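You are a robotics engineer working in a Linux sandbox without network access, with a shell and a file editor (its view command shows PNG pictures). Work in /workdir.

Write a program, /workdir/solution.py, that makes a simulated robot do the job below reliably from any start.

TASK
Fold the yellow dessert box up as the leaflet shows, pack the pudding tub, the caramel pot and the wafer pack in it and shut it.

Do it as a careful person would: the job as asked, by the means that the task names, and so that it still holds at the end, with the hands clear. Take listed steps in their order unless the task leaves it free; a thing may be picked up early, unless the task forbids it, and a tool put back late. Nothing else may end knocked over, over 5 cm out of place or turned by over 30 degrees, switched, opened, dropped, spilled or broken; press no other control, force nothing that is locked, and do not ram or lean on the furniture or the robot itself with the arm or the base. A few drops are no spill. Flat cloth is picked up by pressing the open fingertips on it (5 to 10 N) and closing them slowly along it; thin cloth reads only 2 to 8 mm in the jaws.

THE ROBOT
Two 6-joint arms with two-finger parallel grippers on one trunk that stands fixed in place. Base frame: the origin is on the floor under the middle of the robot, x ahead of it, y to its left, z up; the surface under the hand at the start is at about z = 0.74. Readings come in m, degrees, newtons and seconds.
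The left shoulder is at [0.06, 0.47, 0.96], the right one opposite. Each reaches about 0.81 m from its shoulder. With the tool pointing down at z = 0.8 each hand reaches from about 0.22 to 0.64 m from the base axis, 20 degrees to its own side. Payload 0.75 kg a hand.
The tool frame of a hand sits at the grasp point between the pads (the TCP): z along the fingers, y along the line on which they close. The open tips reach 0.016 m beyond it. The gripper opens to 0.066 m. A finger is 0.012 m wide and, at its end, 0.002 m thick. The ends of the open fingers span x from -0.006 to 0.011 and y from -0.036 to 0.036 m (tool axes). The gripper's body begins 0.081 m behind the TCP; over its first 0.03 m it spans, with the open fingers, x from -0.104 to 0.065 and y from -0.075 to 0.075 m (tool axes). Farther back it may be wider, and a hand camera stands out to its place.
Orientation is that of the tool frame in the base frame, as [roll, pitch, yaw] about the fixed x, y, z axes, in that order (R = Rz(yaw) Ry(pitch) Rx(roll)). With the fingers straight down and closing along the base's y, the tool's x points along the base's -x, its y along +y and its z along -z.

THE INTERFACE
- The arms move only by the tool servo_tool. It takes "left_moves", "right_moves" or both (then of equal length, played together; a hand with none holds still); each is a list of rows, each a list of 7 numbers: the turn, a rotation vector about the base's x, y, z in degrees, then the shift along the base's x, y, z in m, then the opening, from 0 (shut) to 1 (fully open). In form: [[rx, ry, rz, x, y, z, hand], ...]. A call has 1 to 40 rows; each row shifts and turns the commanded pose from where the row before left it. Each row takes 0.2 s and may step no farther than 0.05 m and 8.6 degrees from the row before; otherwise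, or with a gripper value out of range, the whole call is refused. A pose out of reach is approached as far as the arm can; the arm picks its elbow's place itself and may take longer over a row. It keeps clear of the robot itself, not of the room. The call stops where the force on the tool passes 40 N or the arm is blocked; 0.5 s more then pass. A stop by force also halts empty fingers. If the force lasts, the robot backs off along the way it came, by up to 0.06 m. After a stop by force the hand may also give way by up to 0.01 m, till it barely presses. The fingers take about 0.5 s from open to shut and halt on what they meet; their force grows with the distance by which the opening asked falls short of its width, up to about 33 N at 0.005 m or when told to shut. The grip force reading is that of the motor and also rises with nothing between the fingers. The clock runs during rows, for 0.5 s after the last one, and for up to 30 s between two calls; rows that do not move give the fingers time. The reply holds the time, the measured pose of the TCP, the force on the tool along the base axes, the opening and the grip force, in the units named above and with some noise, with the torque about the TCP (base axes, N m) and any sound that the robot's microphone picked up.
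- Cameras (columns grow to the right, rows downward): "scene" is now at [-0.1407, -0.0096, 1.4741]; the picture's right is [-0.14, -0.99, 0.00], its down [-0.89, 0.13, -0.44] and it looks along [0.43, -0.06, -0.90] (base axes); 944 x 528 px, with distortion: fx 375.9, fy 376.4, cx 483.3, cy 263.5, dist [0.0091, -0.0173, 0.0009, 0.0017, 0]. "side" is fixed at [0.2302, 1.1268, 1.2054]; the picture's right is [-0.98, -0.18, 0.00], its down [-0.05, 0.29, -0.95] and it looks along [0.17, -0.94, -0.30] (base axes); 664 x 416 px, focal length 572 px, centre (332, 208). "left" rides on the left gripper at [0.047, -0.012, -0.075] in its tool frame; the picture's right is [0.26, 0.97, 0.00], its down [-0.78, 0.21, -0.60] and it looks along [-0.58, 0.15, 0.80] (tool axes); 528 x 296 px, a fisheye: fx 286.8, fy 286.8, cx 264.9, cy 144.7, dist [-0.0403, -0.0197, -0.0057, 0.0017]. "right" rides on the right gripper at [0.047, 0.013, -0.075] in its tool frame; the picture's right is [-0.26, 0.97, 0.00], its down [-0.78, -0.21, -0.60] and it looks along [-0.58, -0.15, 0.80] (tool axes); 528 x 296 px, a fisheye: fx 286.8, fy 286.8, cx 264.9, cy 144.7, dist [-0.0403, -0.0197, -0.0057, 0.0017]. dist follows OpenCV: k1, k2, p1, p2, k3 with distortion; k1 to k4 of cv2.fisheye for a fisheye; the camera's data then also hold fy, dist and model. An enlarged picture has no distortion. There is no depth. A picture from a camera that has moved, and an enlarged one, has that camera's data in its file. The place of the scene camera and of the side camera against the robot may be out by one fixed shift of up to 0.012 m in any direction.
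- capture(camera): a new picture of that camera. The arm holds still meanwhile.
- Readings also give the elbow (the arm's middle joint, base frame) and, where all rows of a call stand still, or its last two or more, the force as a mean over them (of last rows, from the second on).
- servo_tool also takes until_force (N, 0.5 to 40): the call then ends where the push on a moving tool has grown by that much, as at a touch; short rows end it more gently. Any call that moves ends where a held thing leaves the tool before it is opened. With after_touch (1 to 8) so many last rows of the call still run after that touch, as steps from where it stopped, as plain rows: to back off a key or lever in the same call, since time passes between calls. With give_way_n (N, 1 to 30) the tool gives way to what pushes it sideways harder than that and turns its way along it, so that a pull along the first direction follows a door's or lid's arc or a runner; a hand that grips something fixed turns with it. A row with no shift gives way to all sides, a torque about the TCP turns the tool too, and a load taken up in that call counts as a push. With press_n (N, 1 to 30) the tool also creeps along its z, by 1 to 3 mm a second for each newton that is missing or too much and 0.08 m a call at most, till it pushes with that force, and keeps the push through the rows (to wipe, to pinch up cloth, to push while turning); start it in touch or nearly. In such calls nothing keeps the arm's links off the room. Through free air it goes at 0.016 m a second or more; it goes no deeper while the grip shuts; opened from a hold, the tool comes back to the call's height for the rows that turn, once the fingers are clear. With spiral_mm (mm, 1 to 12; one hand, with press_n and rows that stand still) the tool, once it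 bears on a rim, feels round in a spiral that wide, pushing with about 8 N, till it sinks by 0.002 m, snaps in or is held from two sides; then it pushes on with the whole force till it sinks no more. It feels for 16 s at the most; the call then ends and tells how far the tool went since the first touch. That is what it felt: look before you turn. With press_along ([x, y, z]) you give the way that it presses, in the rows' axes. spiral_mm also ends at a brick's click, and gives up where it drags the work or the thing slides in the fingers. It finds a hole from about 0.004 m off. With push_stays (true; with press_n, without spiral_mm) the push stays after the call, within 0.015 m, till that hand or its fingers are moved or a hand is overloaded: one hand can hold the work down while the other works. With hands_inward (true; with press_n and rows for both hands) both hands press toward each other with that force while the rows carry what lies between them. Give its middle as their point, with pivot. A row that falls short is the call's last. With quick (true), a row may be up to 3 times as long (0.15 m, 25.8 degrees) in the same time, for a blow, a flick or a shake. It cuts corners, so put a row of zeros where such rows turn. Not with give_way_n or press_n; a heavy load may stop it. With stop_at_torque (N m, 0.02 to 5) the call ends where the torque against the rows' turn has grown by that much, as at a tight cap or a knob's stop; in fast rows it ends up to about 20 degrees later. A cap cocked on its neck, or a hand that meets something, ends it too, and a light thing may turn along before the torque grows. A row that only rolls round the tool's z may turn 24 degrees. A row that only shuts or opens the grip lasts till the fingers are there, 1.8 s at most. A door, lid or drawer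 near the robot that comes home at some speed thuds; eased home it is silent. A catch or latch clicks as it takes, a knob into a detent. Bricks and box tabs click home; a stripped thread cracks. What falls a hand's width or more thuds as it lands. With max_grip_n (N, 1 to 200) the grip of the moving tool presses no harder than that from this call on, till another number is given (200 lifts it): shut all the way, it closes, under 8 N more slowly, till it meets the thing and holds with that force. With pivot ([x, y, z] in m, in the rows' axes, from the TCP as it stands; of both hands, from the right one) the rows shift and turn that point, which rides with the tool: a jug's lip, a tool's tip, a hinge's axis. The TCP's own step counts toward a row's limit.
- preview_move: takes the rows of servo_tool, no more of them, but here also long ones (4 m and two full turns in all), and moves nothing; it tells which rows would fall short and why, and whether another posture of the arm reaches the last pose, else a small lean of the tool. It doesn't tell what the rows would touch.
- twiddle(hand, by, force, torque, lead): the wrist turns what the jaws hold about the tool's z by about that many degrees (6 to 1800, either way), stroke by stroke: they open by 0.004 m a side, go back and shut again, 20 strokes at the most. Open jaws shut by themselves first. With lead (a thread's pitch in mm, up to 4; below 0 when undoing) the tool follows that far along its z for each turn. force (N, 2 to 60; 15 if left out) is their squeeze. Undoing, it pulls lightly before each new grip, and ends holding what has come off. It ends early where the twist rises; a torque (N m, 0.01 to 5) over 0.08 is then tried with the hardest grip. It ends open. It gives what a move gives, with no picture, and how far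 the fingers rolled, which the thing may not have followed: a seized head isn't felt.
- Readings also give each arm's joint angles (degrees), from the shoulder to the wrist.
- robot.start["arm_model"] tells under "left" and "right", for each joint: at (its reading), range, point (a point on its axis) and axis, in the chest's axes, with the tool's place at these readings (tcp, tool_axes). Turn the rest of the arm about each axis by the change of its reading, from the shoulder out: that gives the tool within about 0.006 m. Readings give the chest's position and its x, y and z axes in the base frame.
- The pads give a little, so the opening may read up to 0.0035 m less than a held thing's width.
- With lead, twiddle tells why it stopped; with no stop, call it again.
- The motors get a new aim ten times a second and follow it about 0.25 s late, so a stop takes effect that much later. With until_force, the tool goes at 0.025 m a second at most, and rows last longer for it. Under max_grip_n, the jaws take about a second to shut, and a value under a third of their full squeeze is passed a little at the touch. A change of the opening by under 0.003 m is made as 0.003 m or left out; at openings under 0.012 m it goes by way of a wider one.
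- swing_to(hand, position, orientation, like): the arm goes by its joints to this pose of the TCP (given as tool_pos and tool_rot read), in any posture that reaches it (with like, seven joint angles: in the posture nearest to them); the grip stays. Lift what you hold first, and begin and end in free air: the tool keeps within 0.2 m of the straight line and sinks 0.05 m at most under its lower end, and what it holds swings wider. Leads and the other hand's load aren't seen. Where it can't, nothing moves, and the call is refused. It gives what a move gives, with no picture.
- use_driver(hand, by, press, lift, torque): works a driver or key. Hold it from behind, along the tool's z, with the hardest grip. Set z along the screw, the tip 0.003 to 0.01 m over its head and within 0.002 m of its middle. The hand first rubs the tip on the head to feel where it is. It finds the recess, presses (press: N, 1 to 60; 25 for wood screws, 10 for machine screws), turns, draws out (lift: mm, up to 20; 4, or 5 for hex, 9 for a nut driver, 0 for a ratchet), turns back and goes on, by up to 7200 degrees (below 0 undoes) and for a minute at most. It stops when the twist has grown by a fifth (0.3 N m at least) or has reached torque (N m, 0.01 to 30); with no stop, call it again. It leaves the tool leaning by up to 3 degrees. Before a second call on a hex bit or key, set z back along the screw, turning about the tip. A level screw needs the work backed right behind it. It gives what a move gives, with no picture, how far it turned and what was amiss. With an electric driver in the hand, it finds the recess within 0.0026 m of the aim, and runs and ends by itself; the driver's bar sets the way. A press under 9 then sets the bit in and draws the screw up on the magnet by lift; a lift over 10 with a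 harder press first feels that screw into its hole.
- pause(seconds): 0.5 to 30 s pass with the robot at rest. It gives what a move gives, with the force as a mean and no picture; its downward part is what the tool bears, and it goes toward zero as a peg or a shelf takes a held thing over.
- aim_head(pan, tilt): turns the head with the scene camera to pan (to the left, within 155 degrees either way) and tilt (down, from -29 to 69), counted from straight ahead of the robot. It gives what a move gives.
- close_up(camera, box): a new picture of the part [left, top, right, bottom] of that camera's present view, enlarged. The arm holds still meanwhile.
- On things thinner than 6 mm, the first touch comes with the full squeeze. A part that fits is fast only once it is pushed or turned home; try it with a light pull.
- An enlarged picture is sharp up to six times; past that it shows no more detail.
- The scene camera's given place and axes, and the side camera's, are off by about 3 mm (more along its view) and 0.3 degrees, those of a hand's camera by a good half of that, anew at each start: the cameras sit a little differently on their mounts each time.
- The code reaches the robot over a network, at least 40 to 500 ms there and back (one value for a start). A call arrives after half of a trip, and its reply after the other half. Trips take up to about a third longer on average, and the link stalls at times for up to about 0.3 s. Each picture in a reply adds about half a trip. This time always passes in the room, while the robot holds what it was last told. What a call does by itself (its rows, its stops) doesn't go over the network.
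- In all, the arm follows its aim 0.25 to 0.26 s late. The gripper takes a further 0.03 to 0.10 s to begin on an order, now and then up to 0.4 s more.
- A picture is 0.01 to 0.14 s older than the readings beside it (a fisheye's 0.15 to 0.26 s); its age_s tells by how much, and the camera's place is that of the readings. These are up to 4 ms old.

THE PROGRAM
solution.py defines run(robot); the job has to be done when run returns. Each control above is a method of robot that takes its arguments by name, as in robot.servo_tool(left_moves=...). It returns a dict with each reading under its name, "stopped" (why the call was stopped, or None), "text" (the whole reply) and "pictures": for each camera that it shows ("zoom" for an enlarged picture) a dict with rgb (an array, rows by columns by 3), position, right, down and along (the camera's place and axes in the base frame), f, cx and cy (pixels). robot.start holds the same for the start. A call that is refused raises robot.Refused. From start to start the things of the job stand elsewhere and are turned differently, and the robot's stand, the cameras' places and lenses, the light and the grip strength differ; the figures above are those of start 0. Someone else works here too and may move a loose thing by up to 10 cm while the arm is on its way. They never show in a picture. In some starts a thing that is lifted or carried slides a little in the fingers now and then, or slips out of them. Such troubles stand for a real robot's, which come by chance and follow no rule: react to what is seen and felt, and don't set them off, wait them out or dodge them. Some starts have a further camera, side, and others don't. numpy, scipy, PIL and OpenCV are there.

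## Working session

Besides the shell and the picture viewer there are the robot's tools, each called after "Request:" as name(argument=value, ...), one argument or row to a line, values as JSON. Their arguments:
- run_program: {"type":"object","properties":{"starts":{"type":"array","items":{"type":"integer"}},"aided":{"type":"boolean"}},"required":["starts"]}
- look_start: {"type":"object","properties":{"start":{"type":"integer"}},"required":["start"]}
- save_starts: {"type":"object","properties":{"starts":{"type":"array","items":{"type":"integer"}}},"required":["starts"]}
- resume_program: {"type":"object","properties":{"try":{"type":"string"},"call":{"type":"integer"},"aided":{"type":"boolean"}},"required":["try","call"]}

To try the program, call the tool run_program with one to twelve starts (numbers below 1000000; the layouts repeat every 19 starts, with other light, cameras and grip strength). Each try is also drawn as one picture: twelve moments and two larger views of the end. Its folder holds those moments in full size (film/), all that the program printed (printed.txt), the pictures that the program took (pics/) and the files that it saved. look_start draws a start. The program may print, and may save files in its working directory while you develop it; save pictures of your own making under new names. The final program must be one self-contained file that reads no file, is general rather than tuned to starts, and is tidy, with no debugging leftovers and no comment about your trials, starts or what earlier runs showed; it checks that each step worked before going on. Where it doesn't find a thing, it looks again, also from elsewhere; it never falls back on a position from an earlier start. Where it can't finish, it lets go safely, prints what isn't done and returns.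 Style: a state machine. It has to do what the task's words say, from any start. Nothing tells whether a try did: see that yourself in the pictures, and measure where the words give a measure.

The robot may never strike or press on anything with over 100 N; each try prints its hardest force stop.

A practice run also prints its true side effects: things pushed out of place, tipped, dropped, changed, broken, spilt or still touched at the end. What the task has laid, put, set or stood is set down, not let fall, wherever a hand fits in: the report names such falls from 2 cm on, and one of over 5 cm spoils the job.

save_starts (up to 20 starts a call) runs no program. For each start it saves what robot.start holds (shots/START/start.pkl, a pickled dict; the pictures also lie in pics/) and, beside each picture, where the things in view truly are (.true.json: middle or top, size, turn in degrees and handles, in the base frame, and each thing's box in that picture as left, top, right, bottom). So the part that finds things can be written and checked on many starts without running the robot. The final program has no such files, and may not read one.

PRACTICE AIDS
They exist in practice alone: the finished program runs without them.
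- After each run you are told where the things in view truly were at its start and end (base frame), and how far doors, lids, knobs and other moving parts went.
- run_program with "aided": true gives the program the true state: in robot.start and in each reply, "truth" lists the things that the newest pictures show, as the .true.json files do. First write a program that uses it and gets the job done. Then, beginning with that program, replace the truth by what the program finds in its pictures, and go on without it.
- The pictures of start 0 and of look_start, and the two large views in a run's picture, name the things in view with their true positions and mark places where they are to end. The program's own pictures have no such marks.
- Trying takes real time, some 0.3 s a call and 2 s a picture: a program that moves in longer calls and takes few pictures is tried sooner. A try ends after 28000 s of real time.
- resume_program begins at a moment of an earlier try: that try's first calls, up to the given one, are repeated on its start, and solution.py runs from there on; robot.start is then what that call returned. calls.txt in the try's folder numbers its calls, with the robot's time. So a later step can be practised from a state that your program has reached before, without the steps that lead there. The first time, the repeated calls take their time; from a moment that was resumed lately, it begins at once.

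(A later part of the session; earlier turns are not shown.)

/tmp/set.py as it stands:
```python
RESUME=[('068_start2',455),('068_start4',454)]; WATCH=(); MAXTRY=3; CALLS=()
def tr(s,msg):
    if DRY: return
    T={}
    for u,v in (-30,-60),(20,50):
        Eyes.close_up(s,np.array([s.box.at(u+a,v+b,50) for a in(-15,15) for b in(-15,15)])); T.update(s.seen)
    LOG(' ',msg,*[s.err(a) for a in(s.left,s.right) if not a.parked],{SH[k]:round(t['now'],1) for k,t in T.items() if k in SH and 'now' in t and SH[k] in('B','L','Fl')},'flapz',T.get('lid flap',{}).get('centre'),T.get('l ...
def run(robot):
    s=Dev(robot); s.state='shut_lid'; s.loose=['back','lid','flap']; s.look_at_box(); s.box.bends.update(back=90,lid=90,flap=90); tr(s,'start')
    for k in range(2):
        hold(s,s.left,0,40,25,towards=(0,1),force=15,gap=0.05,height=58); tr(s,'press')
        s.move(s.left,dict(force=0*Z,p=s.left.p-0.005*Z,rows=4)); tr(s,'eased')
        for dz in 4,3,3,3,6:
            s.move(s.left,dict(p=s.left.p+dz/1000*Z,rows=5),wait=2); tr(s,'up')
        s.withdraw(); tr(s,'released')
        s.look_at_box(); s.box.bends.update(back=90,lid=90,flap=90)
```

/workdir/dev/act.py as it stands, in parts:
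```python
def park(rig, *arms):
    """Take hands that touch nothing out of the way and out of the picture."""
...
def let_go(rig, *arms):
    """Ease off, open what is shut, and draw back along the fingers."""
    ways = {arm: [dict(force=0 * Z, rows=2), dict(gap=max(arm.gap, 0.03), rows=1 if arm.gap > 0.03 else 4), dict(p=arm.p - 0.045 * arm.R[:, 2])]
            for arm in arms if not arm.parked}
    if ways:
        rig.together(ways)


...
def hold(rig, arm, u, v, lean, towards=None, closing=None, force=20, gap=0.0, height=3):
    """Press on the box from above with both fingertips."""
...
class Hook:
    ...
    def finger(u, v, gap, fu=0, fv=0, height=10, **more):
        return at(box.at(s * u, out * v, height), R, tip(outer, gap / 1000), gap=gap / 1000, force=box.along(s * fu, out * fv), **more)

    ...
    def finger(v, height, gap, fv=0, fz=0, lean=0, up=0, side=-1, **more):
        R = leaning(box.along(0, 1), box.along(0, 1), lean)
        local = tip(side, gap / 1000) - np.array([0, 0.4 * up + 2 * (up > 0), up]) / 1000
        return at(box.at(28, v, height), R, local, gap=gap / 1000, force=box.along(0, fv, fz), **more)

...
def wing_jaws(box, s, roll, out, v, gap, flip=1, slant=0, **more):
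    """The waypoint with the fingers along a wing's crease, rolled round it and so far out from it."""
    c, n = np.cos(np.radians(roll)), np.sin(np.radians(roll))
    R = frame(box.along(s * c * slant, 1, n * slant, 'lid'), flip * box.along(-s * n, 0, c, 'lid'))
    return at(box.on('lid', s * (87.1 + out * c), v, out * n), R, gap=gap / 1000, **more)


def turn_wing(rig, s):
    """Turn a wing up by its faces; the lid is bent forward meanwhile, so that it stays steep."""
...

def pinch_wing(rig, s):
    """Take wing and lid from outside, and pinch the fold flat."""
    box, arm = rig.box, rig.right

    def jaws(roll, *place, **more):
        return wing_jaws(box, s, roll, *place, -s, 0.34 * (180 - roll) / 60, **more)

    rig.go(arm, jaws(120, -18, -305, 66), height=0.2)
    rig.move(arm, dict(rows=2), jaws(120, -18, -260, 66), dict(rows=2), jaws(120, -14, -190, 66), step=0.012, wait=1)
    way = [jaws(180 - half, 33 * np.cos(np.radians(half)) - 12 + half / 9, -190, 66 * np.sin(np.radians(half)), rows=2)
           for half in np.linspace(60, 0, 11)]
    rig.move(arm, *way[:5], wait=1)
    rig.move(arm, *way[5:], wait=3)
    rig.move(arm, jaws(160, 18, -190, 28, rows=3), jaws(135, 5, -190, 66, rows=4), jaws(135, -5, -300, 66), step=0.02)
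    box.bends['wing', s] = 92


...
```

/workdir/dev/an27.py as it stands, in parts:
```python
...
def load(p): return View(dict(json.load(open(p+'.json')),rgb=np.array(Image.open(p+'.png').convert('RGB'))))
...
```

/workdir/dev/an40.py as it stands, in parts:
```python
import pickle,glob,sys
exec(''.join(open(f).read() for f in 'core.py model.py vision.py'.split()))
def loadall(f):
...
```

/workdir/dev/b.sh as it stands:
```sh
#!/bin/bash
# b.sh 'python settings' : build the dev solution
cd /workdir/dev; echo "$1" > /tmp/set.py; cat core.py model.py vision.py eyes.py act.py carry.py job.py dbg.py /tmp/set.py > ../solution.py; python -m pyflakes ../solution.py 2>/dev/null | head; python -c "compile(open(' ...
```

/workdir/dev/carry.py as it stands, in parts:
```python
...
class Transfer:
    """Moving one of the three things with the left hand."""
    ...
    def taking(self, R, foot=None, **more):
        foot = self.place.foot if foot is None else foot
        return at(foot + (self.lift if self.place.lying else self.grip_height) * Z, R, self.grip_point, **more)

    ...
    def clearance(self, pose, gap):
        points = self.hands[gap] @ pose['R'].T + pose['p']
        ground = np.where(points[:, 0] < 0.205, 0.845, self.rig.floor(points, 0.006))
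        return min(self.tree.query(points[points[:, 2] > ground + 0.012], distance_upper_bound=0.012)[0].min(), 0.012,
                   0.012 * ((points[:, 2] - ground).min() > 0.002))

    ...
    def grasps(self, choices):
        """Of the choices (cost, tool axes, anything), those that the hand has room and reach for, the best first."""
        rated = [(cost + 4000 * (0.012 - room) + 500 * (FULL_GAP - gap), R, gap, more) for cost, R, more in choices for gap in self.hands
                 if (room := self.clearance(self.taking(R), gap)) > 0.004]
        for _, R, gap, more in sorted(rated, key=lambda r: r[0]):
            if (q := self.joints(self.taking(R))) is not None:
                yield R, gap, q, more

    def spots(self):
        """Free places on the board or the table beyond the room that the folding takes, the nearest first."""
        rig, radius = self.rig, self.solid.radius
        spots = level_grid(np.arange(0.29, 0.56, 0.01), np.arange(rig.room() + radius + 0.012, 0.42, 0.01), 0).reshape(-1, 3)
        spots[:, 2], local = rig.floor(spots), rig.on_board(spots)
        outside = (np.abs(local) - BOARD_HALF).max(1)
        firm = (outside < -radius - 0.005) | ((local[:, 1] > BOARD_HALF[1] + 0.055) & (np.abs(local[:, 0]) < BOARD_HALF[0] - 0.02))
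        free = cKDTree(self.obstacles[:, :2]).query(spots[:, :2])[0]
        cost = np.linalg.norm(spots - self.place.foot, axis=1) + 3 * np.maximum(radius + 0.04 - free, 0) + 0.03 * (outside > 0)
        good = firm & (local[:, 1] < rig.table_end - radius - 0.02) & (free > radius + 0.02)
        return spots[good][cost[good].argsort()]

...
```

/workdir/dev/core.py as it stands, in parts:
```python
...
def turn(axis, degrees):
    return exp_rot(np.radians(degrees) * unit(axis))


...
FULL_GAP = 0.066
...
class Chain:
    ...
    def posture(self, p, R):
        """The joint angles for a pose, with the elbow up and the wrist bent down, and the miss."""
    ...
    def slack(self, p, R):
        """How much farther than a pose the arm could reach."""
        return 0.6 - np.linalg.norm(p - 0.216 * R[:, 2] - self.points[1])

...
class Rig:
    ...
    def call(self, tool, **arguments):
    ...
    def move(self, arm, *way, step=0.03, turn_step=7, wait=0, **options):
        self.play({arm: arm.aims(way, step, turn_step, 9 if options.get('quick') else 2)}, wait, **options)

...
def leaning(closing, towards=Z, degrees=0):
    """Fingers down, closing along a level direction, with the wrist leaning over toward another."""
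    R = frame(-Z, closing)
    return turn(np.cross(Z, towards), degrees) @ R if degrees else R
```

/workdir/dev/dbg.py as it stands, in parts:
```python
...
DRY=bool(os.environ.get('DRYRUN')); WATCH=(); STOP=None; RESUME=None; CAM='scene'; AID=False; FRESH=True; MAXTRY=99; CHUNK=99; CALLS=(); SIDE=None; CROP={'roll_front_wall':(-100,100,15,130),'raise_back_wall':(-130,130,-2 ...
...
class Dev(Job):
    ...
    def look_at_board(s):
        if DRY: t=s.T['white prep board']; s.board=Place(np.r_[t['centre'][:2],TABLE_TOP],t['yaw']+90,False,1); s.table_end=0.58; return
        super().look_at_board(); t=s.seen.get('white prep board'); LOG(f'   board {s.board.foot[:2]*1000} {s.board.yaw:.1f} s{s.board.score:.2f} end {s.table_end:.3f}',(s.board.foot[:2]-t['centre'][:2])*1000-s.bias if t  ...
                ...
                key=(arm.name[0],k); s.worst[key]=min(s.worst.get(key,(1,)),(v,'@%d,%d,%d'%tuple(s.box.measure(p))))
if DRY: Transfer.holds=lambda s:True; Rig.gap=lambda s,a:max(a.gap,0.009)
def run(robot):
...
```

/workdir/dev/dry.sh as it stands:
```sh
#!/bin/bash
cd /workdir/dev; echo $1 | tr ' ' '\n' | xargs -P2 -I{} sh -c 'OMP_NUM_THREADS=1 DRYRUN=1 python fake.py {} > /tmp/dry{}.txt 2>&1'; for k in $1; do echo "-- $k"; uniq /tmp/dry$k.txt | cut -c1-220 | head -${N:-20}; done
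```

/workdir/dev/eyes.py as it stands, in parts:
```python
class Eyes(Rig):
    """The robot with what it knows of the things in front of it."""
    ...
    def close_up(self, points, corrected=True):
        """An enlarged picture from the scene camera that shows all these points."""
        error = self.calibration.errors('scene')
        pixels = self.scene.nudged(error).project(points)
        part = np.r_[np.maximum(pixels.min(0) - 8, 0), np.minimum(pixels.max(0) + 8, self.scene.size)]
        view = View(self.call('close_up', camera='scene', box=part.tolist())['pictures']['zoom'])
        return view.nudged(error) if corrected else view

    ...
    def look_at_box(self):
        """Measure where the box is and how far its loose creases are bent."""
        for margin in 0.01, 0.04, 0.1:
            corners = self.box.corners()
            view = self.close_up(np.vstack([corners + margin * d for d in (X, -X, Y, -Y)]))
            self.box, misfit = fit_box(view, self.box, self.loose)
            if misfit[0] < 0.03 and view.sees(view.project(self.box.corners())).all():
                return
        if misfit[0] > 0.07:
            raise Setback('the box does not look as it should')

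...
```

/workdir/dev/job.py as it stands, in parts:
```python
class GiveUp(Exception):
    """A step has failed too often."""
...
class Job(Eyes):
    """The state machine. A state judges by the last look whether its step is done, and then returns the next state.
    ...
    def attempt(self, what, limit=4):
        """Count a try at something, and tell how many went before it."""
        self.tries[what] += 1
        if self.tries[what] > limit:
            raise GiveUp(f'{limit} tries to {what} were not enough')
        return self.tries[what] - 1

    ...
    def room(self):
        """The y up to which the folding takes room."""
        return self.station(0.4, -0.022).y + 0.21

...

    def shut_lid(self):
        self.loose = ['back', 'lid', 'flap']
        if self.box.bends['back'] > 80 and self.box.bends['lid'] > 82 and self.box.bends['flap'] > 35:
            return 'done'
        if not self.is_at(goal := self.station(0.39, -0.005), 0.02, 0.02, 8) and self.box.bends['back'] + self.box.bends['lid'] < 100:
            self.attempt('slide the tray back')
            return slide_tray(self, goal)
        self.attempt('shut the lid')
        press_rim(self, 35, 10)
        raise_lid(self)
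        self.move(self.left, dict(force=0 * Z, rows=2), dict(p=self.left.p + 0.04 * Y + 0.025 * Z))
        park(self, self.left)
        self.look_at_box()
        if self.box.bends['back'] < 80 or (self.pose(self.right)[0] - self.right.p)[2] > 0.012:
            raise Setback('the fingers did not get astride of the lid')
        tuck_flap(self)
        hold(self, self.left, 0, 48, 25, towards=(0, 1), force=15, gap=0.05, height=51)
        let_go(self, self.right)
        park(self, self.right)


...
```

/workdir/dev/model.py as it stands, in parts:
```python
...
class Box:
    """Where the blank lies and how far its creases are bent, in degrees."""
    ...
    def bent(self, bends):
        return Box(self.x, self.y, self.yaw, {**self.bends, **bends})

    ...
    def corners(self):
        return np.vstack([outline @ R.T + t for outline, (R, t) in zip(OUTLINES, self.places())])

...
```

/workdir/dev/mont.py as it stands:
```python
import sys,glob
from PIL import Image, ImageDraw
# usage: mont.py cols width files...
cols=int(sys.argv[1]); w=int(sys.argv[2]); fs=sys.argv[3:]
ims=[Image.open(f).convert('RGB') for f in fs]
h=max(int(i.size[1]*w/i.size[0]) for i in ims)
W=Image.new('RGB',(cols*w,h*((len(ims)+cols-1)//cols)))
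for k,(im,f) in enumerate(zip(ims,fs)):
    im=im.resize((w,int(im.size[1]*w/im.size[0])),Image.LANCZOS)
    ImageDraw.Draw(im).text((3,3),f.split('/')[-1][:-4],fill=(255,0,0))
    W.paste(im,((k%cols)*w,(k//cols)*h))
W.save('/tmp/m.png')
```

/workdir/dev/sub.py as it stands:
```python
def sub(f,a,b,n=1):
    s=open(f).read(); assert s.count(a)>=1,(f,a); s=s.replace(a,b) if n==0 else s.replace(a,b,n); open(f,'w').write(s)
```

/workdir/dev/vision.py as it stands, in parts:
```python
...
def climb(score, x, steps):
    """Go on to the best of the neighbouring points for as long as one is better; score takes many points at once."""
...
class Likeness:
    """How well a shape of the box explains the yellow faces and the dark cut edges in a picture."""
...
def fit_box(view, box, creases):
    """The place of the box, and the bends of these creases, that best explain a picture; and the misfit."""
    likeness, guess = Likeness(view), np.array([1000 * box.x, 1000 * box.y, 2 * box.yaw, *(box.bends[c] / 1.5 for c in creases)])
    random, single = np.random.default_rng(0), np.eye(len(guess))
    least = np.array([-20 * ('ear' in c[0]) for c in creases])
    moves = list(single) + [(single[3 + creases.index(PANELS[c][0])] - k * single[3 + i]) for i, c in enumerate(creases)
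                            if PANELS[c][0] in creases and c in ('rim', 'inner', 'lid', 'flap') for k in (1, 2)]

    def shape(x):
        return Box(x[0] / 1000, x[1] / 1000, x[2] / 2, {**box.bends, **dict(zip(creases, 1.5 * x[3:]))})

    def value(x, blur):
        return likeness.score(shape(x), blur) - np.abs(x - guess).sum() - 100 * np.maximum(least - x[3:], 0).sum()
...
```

View /tmp/m.png

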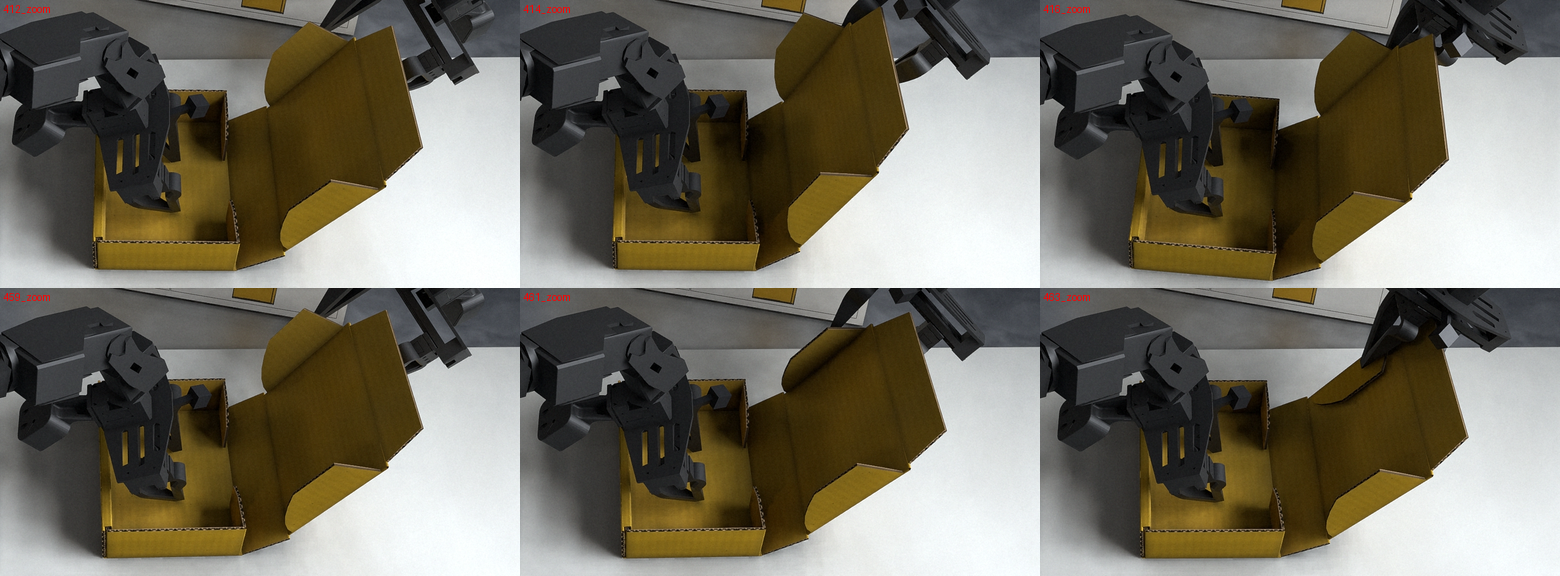

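```bash
cd /workdir/dev; cat sub.py; python - <<'E'
from sub import sub
sub('vision.py',"least = np.array([-20 * ('ear' in c[0]) for c in creases])","least = np.array([-20 * ('ear' in c[0]) - 8 * (c == 'flap') for c in creases])")
open('vision.py','a').write('''

def lid_is_flush(view, box):
    """Whether a lid that is sunk between the walls explains a picture better than one that is a little ajar."""
    likeness = Likeness(view)

    def score(ajar):
        bends, place = {**box.bends, 'back': 87.5, 'lid': 93.5 - ajar, 'flap': 86 + ajar}, np.array([box.x, box.y, box.yaw])
        for step in 1, 0.4:
            best, place = climb(lambda places: np.array([likeness.score(Box(*p, bends), 1.2) for p in places]),
                                place, step * np.array([0.001, 0.001, 0.5]))
        return best

    return score(0) > max(score(5), score(9), score(14))
''')
sub('act.py','''def pinch_wing(rig, s):
    """Take wing and lid from outside, and pinch the fold flat."""
    box, arm = rig.box, rig.right

    def jaws(roll, *place, **more):
        return wing_jaws(box, s, roll, *place, -s, 0.34 * (180 - roll) / 60, **more)
''','''def pinch_wing(rig, s, ahead):
    """Take wing and lid from outside and pinch the fold flat. The lid is pushed some degrees ahead, so that it lies on its finger."""
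    box, arm = rig.box, rig.right

    def jaws(roll, *place, pushed=0, **more):
        return wing_jaws(box.bent({'back': box.bends['back'] + pushed}), s, roll, *place, -s, 0.34 * (180 - roll) / 60, **more)
''')
sub('act.py','''    way = [jaws(180 - half, 33 * np.cos(np.radians(half)) - 12 + half / 9, -190, 66 * np.sin(np.radians(half)), rows=2)
           for half in np.linspace(60, 0, 11)]
    rig.move(arm, *way[:5], wait=1)
''','''    way = [jaws(180 - half, 33 * np.cos(np.radians(half)) - 12 + half / 9, -190, 66 * np.sin(np.radians(half)), pushed=ahead, rows=2)
           for half in np.linspace(60, 0, 11)]
    rig.move(arm, jaws(120, 6, -190, 66, pushed=ahead, rows=4), *way[:5], wait=1)
''')
sub('act.py',"jaws(160, 18, -190, 28, rows=3), jaws(135, 5","jaws(160, 18, -190, 28, pushed=ahead / 2, rows=3), jaws(135, 5")
open('act.py','a').write('''

def press_lid(rig, force):
    """Press the front of the lid home while the right hand leaves, and let go slowly, or it may spring up again."""
    arm = rig.left
    hold(rig, arm, 0, 42, 25, towards=(0, 1), force=force, gap=0.05, height=49)
    let_go(rig, rig.right)
    park(rig, rig.right)
    rig.move(arm, dict(force=0 * Z, rows=6), dict(rows=4), dict(p=arm.p + 0.012 * Z, rows=18))
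    rig.box.bends.update(back=88, lid=93, flap=86)
''')
sub('job.py','''        if self.box.bends['back'] > 80 and self.box.bends['lid'] > 82 and self.box.bends['flap'] > 35:
            return 'done'
''','''        if self.is_tucked():
            return 'press_lid_home'
''')
sub('job.py','''    def shut_lid(self):
''','''    def is_tucked(self):
        """Only a flap that is behind the front wall holds the lid this low."""
        return self.box.bends['back'] > 78 and self.box.bends['back'] + self.box.bends['lid'] > 160

    def shut_lid(self):
''')
sub('job.py','''        hold(self, self.left, 0, 48, 25, towards=(0, 1), force=15, gap=0.05, height=51)
        let_go(self, self.right)
        park(self, self.right)
''','''        press_lid(self, 15)

    def press_lid_home(self):
        if not self.is_tucked():
            return 'shut_lid'
        self.call('pause', seconds=3)
        if lid_is_flush(self.close_up(self.box.corners() ), self.box):
            return 'done'
        press_lid(self, min(15 + 3 * self.attempt('press the lid home', 8), 24))
'''.replace('corners() )','corners())'))
E
grep -n "turn_wing if" -B8 -A3 job.py
```

```text
def sub(f,a,b,n=1):
    s=open(f).read(); assert s.count(a)>=1,(f,a); s=s.replace(a,b) if n==0 else s.replace(a,b,n); open(f,'w').write(s)
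235-        self.loose = ['back', 'lid', 'flap', *WINGS]
236-        if not (wings := self.slack_creases(WINGS, 80)):
237-            return 'fold_flap'
238-        if not self.is_at(self.back_station(), 0.015, 0.025):
239-            return 'bring_back_near'
240-        s = wings[0][1]
241-        self.attempt(f'fold wing {s}', 6)
242-        hold(self, self.left, 0, -12, 22, towards=(0, 1), force=22, gap=0.06)
243:        (turn_wing if self.box.bends['wing', s] < 40 else pinch_wing)(self, s)
244-
245-    def fold_flap(self):
246-        if self.box.bends['flap'] > 46:
```

```bash
cd /workdir/dev; python - <<'E'
from sub import sub
sub('job.py',"        self.call('pause', seconds=3)\n","")
sub('job.py','''        self.attempt(f'fold wing {s}', 6)
        hold(self, self.left, 0, -12, 22, towards=(0, 1), force=22, gap=0.06)
        (turn_wing if self.box.bends['wing', s] < 40 else pinch_wing)(self, s)
''','''        tried = self.attempt(f'fold wing {s}', 7)
        hold(self, self.left, 0, -12, 22, towards=(0, 1), force=22, gap=0.06)
        if self.box.bends['wing', s] < 40:
            turn_wing(self, s)
        else:
            pinch_wing(self, s, 2 + 3 * min(tried, 3))
''')
sub('dbg.py',"if DRY: Transfer.holds=","if DRY: lid_is_flush=lambda *a:True; Eyes.close_up=lambda *a,**k:None; Transfer.holds=")
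E
cat > /tmp/exp.py <<'E'
RESUME=[('068_start7',308),('068_start2',410)]; WATCH=('fold_wings',); MAXTRY=3; STOP='fold_flap'; CALLS=()
E
./b.sh "$(cat /tmp/exp.py)"; ./dry.sh "7 2"; cat /tmp/dry7.txt | head -3 >/dev/null; ./b.sh "MAXTRY=3"; N=40 PH=45 ./dry.sh "3 13"
```

```text
-- 7
HIT fold_wings l:FORCE=-11@0,-3,16
HIT fold_wings l:FORCE=-11@0,-3,16 r:lim=3@-68,-152,108 r:Fl=0@-79,-156,103
HIT fold_wings l:FORCE=-11@0,-3,16
HIT fold_wings l:FORCE=-11@0,-3,16 r:Fl=0@79,-156,103
HIT fold_wings l:FORCE=-6@0,-3,16
The box is folded, packed and shut.
done 352 {'fold wing -1': 2, 'fold wing 1': 2}
-- 2
HIT shut_lid r:Fl=0@2,-79,64 r:L=0@2,-82,66 l:Fl=1@0,57,69
The box is folded, packed and shut.
done 457 {}
-- 3
HIT prime_side l:deck=5@-120,29,11
HIT fold_sides r:deck=7@-118,-37,14
HIT fold_wings l:FORCE=3@0,-3,16
HIT fold_wings l:FORCE=3@0,-3,16 r:Fl=0@-72,-153,107
HIT fold_wings l:FORCE=3@0,-3,16
HIT fold_wings l:FORCE=3@0,-3,16 r:Fl=0@79,-156,103
HIT shut_lid r:Fl=0@2,-87,75 r:L=0@2,-84,67 l:Fl=1@0,57,72
The box is folded, packed and shut.
done 381 {'seat the tabs': 2, 'fold wing -1': 2, 'fold wing 1': 2}
-- 13
Not done: clear space and all that follows (5 tries to clear space were not enough).
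clear_space 107 {'clear space': 6}
```

```bash
cd /workdir/dev; cat fake.py; cat > /tmp/t.py <<'E'
MAXTRY=3; STOP='overhang'
_sa=Job.set_aside
def sa(s,names):
    print(names,round(s.room(),3),{k:(np.round(p.foot*1000).astype(int).tolist(),p.lying,round(p.yaw)) for k,p in s.goods.items()}); _sa(s,names)
Job.set_aside=sa
E
./b.sh "$(cat /tmp/t.py)"; N=40 PH=45 ./dry.sh "13";  ./b.sh "$(cat /tmp/exp.py)"; TRACE=fold_wings OMP_NUM_THREADS=1 DRYRUN=1 python fake.py 7 | grep " r " | awk 'NR>60 && NR<190 && NR%5==0' | cut -c1-110
```

```text
"""dry run: python fake.py START [run n]"""
import sys,os,pickle,json,runpy,numpy as np
from scipy.spatial.transform import Rotation as Rot
st=int(sys.argv[1]); os.makedirs(f'/tmp/fake{st}',exist_ok=True); os.chdir(f'/tmp/fake{st}')
[os.remove(f) for f in('snap.pkl','log.txt') if os.path.exists(f)]
M=runpy.run_path('/workdir/solution.py')
class Refused(Exception): pass
class Fake:
    Refused=Refused
    def __init__(s):
        s.start=pickle.load(open(f'/workdir/shots/{st}/start.pkl','rb')); T={}; s.Refused=Refused
        for c in('scene','side','left','right'):
            T.update({t['name']:t for t in json.load(open(f'/workdir/shots/{st}/pics/000_{c}.true.json'))['things']})
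        s.start['truth']=list(T.values()); s.r=dict(s.start); s.ch={h:M['Chain'](s.start,h) for h in('left','right')}
        s.q={h:c.home.copy() for h,c in s.ch.items()}; s.cmd={h:c.pose(c.home+c.give(c.home,np.zeros(3))) for h,c in s.ch.items()}; s.t=0
        if M['RESUME']:
            s.full=s.start; s.start={k:v for k,v in s.start.items() if k not in('arm_model','pictures')}; b=M['Dev'](s)
            for a in(b.left,b.right): s.q[a.name]=a.q-a.offset; s.cmd[a.name]=a.told
    def put(s,h):
        c=s.ch[h]; s.q[h],e=c.solve(*s.cmd[h],s.q[h]); q=s.q[h]-c.give(s.q[h],np.zeros(3)); p,R=c.pose(q)
        s.r.update({h+'_tool_pos':p.tolist(),h+'_tool_rot':Rot.from_matrix(R).as_euler('xyz',degrees=True).tolist(),h+'_joint angles':np.insert(np.degrees(q),2,0).tolist()}); return e
    def rep(s,**k): return dict(s.r,**dict(dict(pictures={},text='',stopped=None),**k))
    def swing_to(s,hand,position,orientation,like):
        s.q[hand]=np.radians(np.delete(like,2)); s.cmd[hand]=(np.array(position),Rot.from_euler('xyz',orientation,degrees=True).as_matrix()); s.put(hand); return s.rep()
    def servo_tool(s,**k):
        for h in('left','right'):
            for r in k.get(h+'_moves',[]):
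                m=3 if k.get('quick') else 1; assert np.linalg.norm(r[:3])<8.6*m and np.linalg.norm(r[3:6])<0.05*m and 0<=r[6]<=1,r
                p,R=s.cmd[h]; s.cmd[h]=(p+r[3:6],Rot.from_rotvec(r[:3],degrees=True).as_matrix()@R); e=s.put(h); s.r[h+'_opening']=r[6]*.066
                if e>0.002: print('FAKE: reach',h,round(e,4),np.round(np.degrees(s.q[h])))
        return s.rep()
    def close_up(s,camera,box): return dict(pictures={'zoom':s.r['pictures']['scene']},text='',stopped=None)
    def capture(s,camera): return dict(pictures={camera:s.r['pictures'][camera]},text='',stopped=None)
    def pause(s,seconds): return s.rep()
    def aim_head(s,pan,tilt): return s.rep()
M['run'](Fake())
-- 13
['pudding tub', 'caramel pot', 'wafer pack'] 0.188 {'pudding tub': ([402, 113, 756], False, -178), 'caramel pot': ([507, 73, 756], False, -94), 'wafer pack': ([548, 0, 756], False, -50)}
['caramel pot', 'wafer pack'] 0.188 {'pudding tub': ([400, 227, 740], False, -178), 'caramel pot': ([507, 73, 756], False, -94), 'wafer pack': ([548, 0, 756], False, -50)}
['wafer pack'] 0.188 {'pudding tub': ([400, 227, 740], False, -178), 'caramel pot': ([510, 220, 740], False, -94), 'wafer pack': ([548, 0, 756], False, -50)}
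Not done: clear space and all that follows (5 tries to clear space were not enough).
clear_space 107 {'clear space': 6}
316 r [ 41.   7. 119.  19.  44. 130.] slack 239 ph 15 [ -84. -118.  130.]
317 r [ 44.   9. 114.  12.  48. 142.] slack 218 ph 15 [ -82. -108.  131.]
317 r [ 43.   3. 108.  11.  60. 136.] slack 191 ph 15 [ -84. -111.  200.]
318 r [ 43.  -0. 103.  10.  68. 137.] slack 171 ph 16 [ -84. -119.  244.]
319 r [ 26.  -8. 111.   6.  72. 119.] slack 201 ph 15 [ -49. -240.  242.]
319 r [  4. -14. 127.   0.  67.  94.] slack 269 ph 15 [ -72. -383.  194.]
324 r [  0. -16. 136.  29.  65.  89.] slack 309 ph 16 [-106. -312.  182.]
324 r [ -4. -18. 147.  65.  61.  82.] slack 370 ph 17 [-102. -259.  200.]
325 r [  2. -11. 150.  74.  54.  73.] slack 386 ph 18 [-100. -239.  166.]
325 r [  7.  -5. 151.  83.  50.  65.] slack 393 ph 18 [-100. -221.  142.]
325 r [ 11.   0. 151.  91.  47.  59.] slack 396 ph 18 [ -99. -206.  124.]
325 r [ 16.   7. 151. 102.  46.  50.] slack 395 ph 18 [ -98. -187.  102.]
326 r [ 22.   8. 147. 104.  41.  53.] slack 380 ph 17 [ -93. -164.   97.]
326 r [ 27.   5. 143.  97.  34.  68.] slack 359 ph 16 [ -84. -149.  109.]
326 r [ 29.   4. 141.  88.  29.  90.] slack 348 ph 16 [ -80. -146.  111.]
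326 r [ 30.   3. 139.  78.  27. 109.] slack 336 ph 16 [ -77. -146.  112.]
327 r [ 31.   4. 137.  68.  27. 126.] slack 325 ph 16 [ -74. -146.  112.]
327 r [ 30.   4. 134.  58.  29. 146.] slack 311 ph 15 [ -71. -148.  111.]
327 r [ 29.   6. 130.  51.  35. 165.] slack 294 ph 15 [ -69. -151.  109.]
329 r [ 28.   6. 132.  54.  34. 161.] slack 300 ph 15 [ -70. -153.  108.]
329 r [ 28.   5. 135.  64.  30. 141.] slack 319 ph 16 [ -74. -153.  107.]
329 r [ 28.   4. 139.  76.  29. 121.] slack 336 ph 16 [ -77. -155.  105.]
329 r [ 27.   5. 142.  87.  30. 102.] slack 351 ph 16 [ -82. -158.  103.]
329 r [ 26.   5. 144.  96.  33.  84.] slack 365 ph 17 [ -86. -160.  101.]
329 r [ 23.   3. 146.  96.  36.  78.] slack 374 ph 17 [ -89. -170.  108.]
```

```bash
cd /workdir/dev; head -14 ../runs/060_start13/log.txt | cut -c1-200; cat /tmp/dry13.txt | cut -c1-150; python - <<'E'
import json
for k in range(19):
    T={}
    for c in('scene','side','left','right'):
        try: T.update({t['name']:t for t in json.load(open(f'/workdir/shots/{k}/pics/000_{c}.true.json'))['things']})
        except Exception as e: pass
    f=lambda n:('%3.0f %4.0f %4.0f%s'%(T[n]['centre'][0]*1000,T[n]['centre'][1]*1000,T[n]['yaw'],'L' if T[n].get('tilt',0)>45 else ' ')) if n in T else '   -   '
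    print(k,*[n[:3]+' '+f(n)+' |' for n in('yellow dessert box','white prep board','wafer pack','caramel pot','pudding tub')])
E
```

```text
   cal bias [ 1.8 -3.7] res 15 4.1
   board [ 451.  -282.9] -0.5 s0.78 end 0.613 [-0.8  0.8]
     waf(0.551,-0.004) s0.84 d[1.2 0. ] car(0.510,0.070) s0.85 d[1.6 0.4] pud(0.405,0.110) s0.76 d[1.6 1. ]
[37] survey 0.452 -0.281 -0.4 
     hand: pud(0.406,0.110) s0.86 d[2.6 1. ] moved[1. 0.]
[54] clear_space 0.452 -0.282 -0.4 
> clear space 1
     hand: car(0.511,0.070) s0.83 d[2.6 0.4] moved[ 1. -0.]
[76] clear_space 0.452 -0.281 -0.4 
> clear space 2
     hand: waf(0.551,-0.003) s0.93 d[1.2 0.6] moved[0.  0.6]
[98] clear_space 0.452 -0.282 -0.4 
     waf(0.560,0.265) s0.86 d[2.8 0.6]
[105] overhang 0.411 -0.090 -1.6 
['pudding tub', 'caramel pot', 'wafer pack'] 0.188 {'pudding tub': ([402, 113, 756], False, -178), 'caramel pot': ([507, 73, 756], False, -94), 'wafer
['caramel pot', 'wafer pack'] 0.188 {'pudding tub': ([400, 227, 740], False, -178), 'caramel pot': ([507, 73, 756], False, -94), 'wafer pack': ([548, 
['wafer pack'] 0.188 {'pudding tub': ([400, 227, 740], False, -178), 'caramel pot': ([510, 220, 740], False, -94), 'wafer pack': ([548, 0, 756], False
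['wafer pack'] 0.188 {'pudding tub': ([400, 227, 740], False, -178), 'caramel pot': ([510, 220, 740], False, -94), 'wafer pack': ([548, 0, 756], False
['wafer pack'] 0.188 {'pudding tub': ([400, 227, 740], False, -178), 'caramel pot': ([510, 220, 740], False, -94), 'wafer pack': ([548, 0, 756], False
Not done: clear space and all that follows (5 tries to clear space were not enough).
clear_space 107 {'clear space': 6}
0 yel 397  -26  180  | whi 397  -28  -90  | waf 524  146  -74  | car 306  310    4  | pud 434  217  -55  |
1 yel 442 -135  179  | whi 442 -137  -91  | waf 444  100 -139  | car 569  185  -88  | pud 340  157 -145  |
2 yel 442 -164  180  | whi 442 -165  -90  | waf 466  203  122  | car 503   67  -61  | pud 337  179  -54  |
3 yel 445  -38 -179  | whi 445  -40  -89  | waf 409  225  167  | car 568  239  138  | pud 307  147 -135  |
4 yel 437 -106 -179  | whi 437 -108  -89  | waf 543  254 -172  | car 467  185  122  | pud 381  140  100  |
5 yel 395 -222 -180  | whi 395 -224  -90  | waf 351   -5  -97  | car 408    4   91  | pud 412  211    1L |
6 yel 497  -63 -180  | whi 497  -64  -90  | waf 445  280 -143  | car 588  296   57  | pud 426  154 -130  |
7 yel 432 -170 -179  | whi 432 -171  -89  | waf 370  185 -141  | car 552   53 -151  | pud 285  152  169  |
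8 yel 440  -95 -180  | whi 440  -97  -90  | waf 429  258 -105  | car 404  122    0  | pud 313  216 -112  |
9 yel 400  -78  180  | whi 400  -80  -90  | waf 472  264  -11  | car 554  210  -40  | pud 280  188  103  |
10 yel 432 -169 -179  | whi 432 -171  -89  | waf 466  186  133  | car 585  138 -140  | pud 414   85   38  |
11 yel 400 -128 -180  | whi 400 -130  -90  | waf 348  205  177  | car 455  245   68  | pud 362  103  132  |
12 yel 441 -172 -179  | whi 441 -174  -89  | waf 286  111   85  | car 367   82  -20  | pud 348  203 -140  |
13 yel 450 -278  180  | whi 450 -280  -90  | waf 548    0  -50  | car 507   73  -94  | pud 402  113 -178  |
14 yel 387 -207 -178  | whi 387 -209  -88  | waf 324  101 -174  | car 346  167  179  | pud 462  164  -69  |
15 yel 443    5 -180  | whi 443    4  -90  | waf 515  339    1  | car 326  236   46  | pud 447  232   92  |
16 yel 441 -110  180  | whi 441 -112  -90  | waf 552  214  165  | car 569  117  -13  | pud 354  209   73  |
17 yel 442 -246  179  | whi 442 -248  -91  | waf 468  138 -125  | car 389  128  145  | pud 315  -75   85  |
18 yel 493 -149  179  | whi 493 -150  -91  | waf 488  105   97  | car 411  222   12  | pud 417   75  164  |
```

```bash
cd /workdir/dev; cat >> /tmp/t.py <<'E'
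_ts=Transfer.set_aside
def ts(s):
    if s.name=='wafer pack':
        yaw=s.place.yaw
        for closing in (yaw+90,yaw-90):
            for lean in (0,12,-12,24,-24,34,-34):
                R=leaning(turn(Z,closing)@X,turn(Z,closing+90)@X,lean); p=s.taking(R)
                print(closing,lean,round(s.clearance(p,0.066),4),round(s.arm.chain.slack(**p),3),np.degrees(s.arm.chain.posture(**p)[0]).round())
        sp=s.spots(); print(len(sp),sp[:5]*1000,sp[5:150:5]*1000)
        raise GiveUp('x')
    return _ts(s)
Transfer.set_aside=ts
E
./b.sh "$(cat /tmp/t.py)"; N=60 PH=45 ./dry.sh "13"
```

```text
-- 13
['pudding tub', 'caramel pot', 'wafer pack'] 0.188 {'pudding tub': ([402, 113, 756], False, -178), 'caramel pot': ([507, 73, 756], False, -94), 'wafer pack': ([548, 0, 756], False, -50)}
['caramel pot', 'wafer pack'] 0.188 {'pudding tub': ([400, 227, 740], False, -178), 'caramel pot': ([507, 73, 756], False, -94), 'wafer pack': ([548, 0, 756], False, -50)}
['wafer pack'] 0.188 {'pudding tub': ([400, 227, 740], False, -178), 'caramel pot': ([510, 220, 740], False, -94), 'wafer pack': ([548, 0, 756], False, -50)}
40.0 0 0.012 -0.081 [44. 66. 19. -0. 81. -6.]
40.0 12 0.012 -0.033 [44. 70. 18.  1. 74. -7.]
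40.0 -12 0.012 -0.129 [44. 64. 19. -1. 88. -6.]
40.0 24 0.012 0.014 [43. 67. 35.  3. 54. -8.]
40.0 -24 0.012 -0.174 [45. 70.  9. -2. 97. -6.]
40.0 34 0.012 0.049 [ 43.  58.  56.   8.  32. -13.]
40.0 -34 0.012 -0.209 [ 45.  70.   9.  -3. 101.  -6.]
-140.0 0 0.012 -0.076 [ 44.  66.  19.  -0.  82. 174.]
-140.0 12 0.012 -0.124 [ 44.  64.  19.  -1.  88. 174.]
-140.0 -12 0.012 -0.028 [ 43.  70.  14.   1.  77. 173.]
-140.0 24 0.012 -0.169 [ 45.  70.   9.  -2.  97. 174.]
-140.0 -24 0.012 0.018 [ 43.  65.  39.   4.  52. 171.]
-140.0 34 0.012 -0.205 [ 45.  70.   9.  -3. 102. 174.]
-140.0 -34 0.012 0.053 [ 43.  57.  58.   8.  31. 167.]
0 [] []
Not done: clear space and all that follows (x).
clear_space 44 {'clear space': 3}
```

```bash
cd /workdir/runs; grep -H -m1 "board \[" 0[56]*/log.txt | sed 's#/log.txt##' | awk '{print}' | cut -c1-90; python - <<'E'
import json
for k in range(19):
    T={}
    for c in('scene','side','left','right'):
        try: T.update({t['name']:t for t in json.load(open(f'/workdir/shots/{k}/pics/000_{c}.true.json'))['things']})
        except Exception as e: pass
    if k==13: print([n for n in T if 'yellow' not in n])
E
cd ../dev; python mont.py 3 520 ../shots/13/pics/000_scene.png ../shots/17/pics/000_scene.png ../shots/5/pics/000_scene.png  ../shots/14/pics/000_scene.png ../shots/15/pics/000_scene.png ../shots/6/pics/000_scene.png
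```

```text
053_start0:   board [398.6 -30. ] -0.7 s0.80 end 0.425 
053_start3:   board [447.2 -40.7] 0.0 s0.82 end 0.425 
053_start6:   board [497.  -66.5] -0.3 s0.76 end 0.425 
060_start1:   board [ 444.7 -135. ] -0.8 s0.80 end 0.569 [0.8 0.8]
060_start13:   board [ 451.  -282.9] -0.5 s0.78 end 0.613 [-0.8  0.8]
060_start18:   board [ 495.9 -148.2] -1.0 s0.84 end 0.633 [ 0.8 -1. ]
060_start3:   board [447.1 -40.6] 0.0 s0.82 end 0.625 
060_start5:   board [ 400.2 -225.1] 0.2 s0.80 end 0.657 [0.8 1.2]
060_start9:   board [400.5 -80. ] 0.2 s0.82 end 0.613 [-1.2  0.8]
068_start0:   board [397.3 -30.2] -1.0 s0.80 end 0.609 
068_start11:   board [ 400.1 -127.7] 0.0 s0.87 end 0.613 [0.8 0.8]
068_start14:   board [ 388.1 -211.1] 1.2 s0.79 end 0.593 [1.2 0.8]
068_start17:   board [ 444.5 -247.1] -1.0 s0.74 end 0.633 [0.8 0. ]
068_start2:   board [ 434.9 -168. ] 0.0 s0.77 end 0.601 [-2.8 -1. ]
068_start4:   board [ 438.5 -107.8] 0.3 s0.76 end 0.593 [2. 0.]
068_start7:   board [ 434.3 -172.6] 0.0 s0.78 end 0.605 [ 0.8 -0.2]
068_start8:   board [443.5 -96.3] 0.0 s0.82 end 0.581 [0.8 1.2]
['pudding tub', 'caramel pot', 'wafer pack', 'white prep board']
```

View /tmp/m.png

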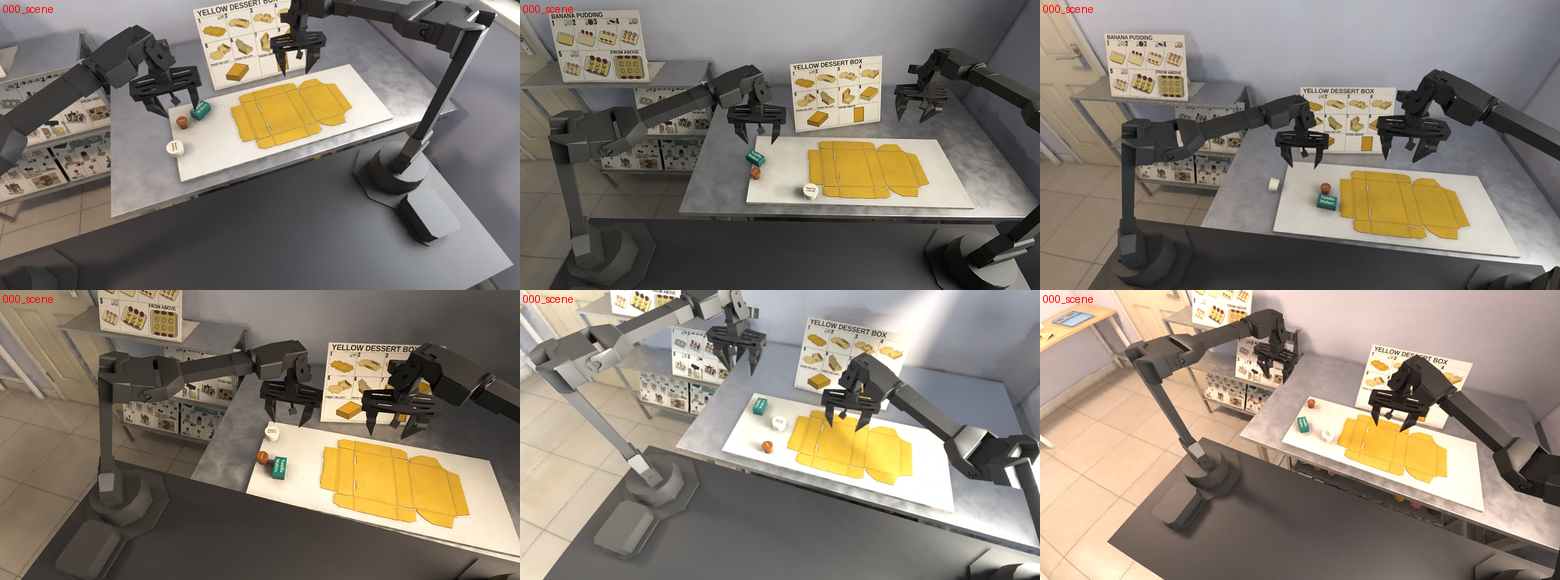

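```bash
cd /workdir/dev; python - <<'E'
from sub import sub
sub('carry.py','''        cost = np.linalg.norm(spots - self.place.foot, axis=1) + 3 * np.maximum(radius + 0.04 - free, 0) + 0.03 * (outside > 0)
        good = firm & (local[:, 1] < rig.table_end - radius - 0.02) & (free > radius + 0.02)
''','''        brink = rig.table_end - local[:, 1]
        cost = np.linalg.norm(spots - self.place.foot, axis=1) + 0.03 * (outside > 0)
        cost += 3 * np.maximum(radius + 0.04 - free, 0) + 10 * np.maximum(radius + 0.02 - brink, 0)
        good = firm & (brink > 0.033) & (free > radius + 0.02)
''')
sub('dbg.py','s.table_end=0.58','s.table_end=0.57')
E
./b.sh "MAXTRY=3"; time N=40 PH=45 ./dry.sh "$(seq 0 18)" | grep -v "^HIT fold_wings l:FORCE=[-0-9]*@[-0-9,]*\( r:Fl=0@[-0-9,]*\)\?$" | grep -v "^HIT shut_lid r:Fl=0@[-0-9,]* r:L=0@[-0-9,]* l:Fl=[01]@[-0-9,]*$" | sed "s/'fold wing -1': 2, 'fold wing 1': 2//; s/'seat the tabs': 2, //" | grep -v "The box is" | paste -sd' ' | sed 's/-- /\n/g' | cut -c1-420
```

```text
0 done 381 {} 
1 HIT prime_side l:deck=5@-119,29,11 HIT fold_sides r:hand=8@-31,-39,42 r:deck=5@-120,-38,20 done 424 {'clear space': 3, } 
2 HIT prime_side l:deck=4@-119,29,11 HIT fold_sides r:deck=6@-120,-38,20 done 424 {'clear space': 3, } 
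3 HIT prime_side l:deck=5@-120,29,11 HIT fold_sides r:deck=7@-118,-37,14 done 381 {} 
4 HIT prime_side l:deck=2@-119,29,9 HIT fold_sides r:deck=5@-117,-37,12 done 403 {'clear space': 2, } 
5 HIT pack l:board=-11@21,224,5 done 425 {'clear space': 2, , 'pack the pudding tub': 2} 
6 HIT prime_side l:FORCE=1@-69,32,141 HIT fold_wings r:Fl=0@-72,-153,107 HIT fold_wings r:Fl=0@79,-156,103 done 380 {} 
7 HIT clear_space l:lim=3@123,225,24 l:FORCE=-2@123,225,36 HIT prime_side l:deck=-0@-119,29,8 HIT prime_side l:deck=6@-137,29,53 HIT fold_sides r:hand=8@-103,-37,30 r:deck=3@-117,-37,10 done 424 {'clear space': 3, } 
8 HIT prime_side l:deck=4@-119,29,10 HIT fold_sides r:deck=5@-119,-38,20 done 381 {} 
9 done 381 {} 
10 HIT clear_space l:FORCE=1@156,306,64 HIT prime_side l:deck=-0@-119,29,8 HIT prime_side l:deck=6@-137,29,53 HIT fold_sides r:hand=8@-103,-37,30 r:deck=3@-117,-37,10 done 424 {'clear space': 3, } 
11 done 403 {'clear space': 2, } 
12 HIT prime_side l:deck=3@-119,29,10 HIT fold_sides r:deck=6@-118,-37,13 done 424 {'clear space': 3, } 
13 HIT clear_space l:lim=3@95,281,24 l:FORCE=-7@95,281,83 HIT prime_side l:deck=5@-120,29,11 HIT fold_sides r:deck=6@-120,-38,21 done 424 {'clear space': 3, } 
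14 done 424 {'clear space': 3, } 
15 HIT prime_side l:deck=5@-119,29,11 HIT fold_sides r:deck=6@-120,-38,20 done 360 {} 
16 HIT clear_space l:FORCE=3@127,227,64 HIT prime_side l:deck=4@-119,29,10 HIT fold_sides r:deck=5@-119,-38,20 done 424 {'clear space': 3, } 
17 HIT prime_side l:deck=5@-120,29,11 HIT fold_sides r:hand=8@-31,-39,42 r:deck=6@-120,-38,21 done 424 {'clear space': 3, } 
18 HIT prime_side l:FORCE=1@-62,34,153 HIT fold_sides r:hand=8@-31,-39,43 done 423 {'clear space': 3, }
real	3m31.059s
user	6m38.665s
sys	0m0.993s
```

```bash
cd /workdir/dev; python - <<'E'
from sub import sub
sub('carry.py','''        rated = [(cost + 4000 * (0.012 - room) + 500 * (FULL_GAP - gap), R, gap, more) for cost, R, more in choices for gap in self.hands
''','''        choices = [(cost + 600 * max(0.04 - self.arm.chain.slack(**self.taking(R)), 0), R, more) for cost, R, more in choices]
        rated = [(cost + 4000 * (0.012 - room) + 500 * (FULL_GAP - gap), R, gap, more) for cost, R, more in choices for gap in self.hands
''')
E
./b.sh "MAXTRY=3; STOP='overhang'"; PH=45 ./dry.sh "13 7 10 16";  ./b.sh "$(cat /tmp/exp.py)"; ./dry.sh "7 2" | tail -3
```

```text
-- 13
The box is folded, packed and shut.
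done 65 {'clear space': 3}
-- 7
The box is folded, packed and shut.
done 65 {'clear space': 3}
-- 10
HIT clear_space l:FORCE=3@162,299,78
The box is folded, packed and shut.
done 65 {'clear space': 3}
-- 16
HIT clear_space l:FORCE=4@133,225,78
The box is folded, packed and shut.
done 65 {'clear space': 3}
HIT shut_lid r:Fl=0@2,-79,64 r:L=0@2,-82,66 l:Fl=1@0,57,69
The box is folded, packed and shut.
done 457 {}
```

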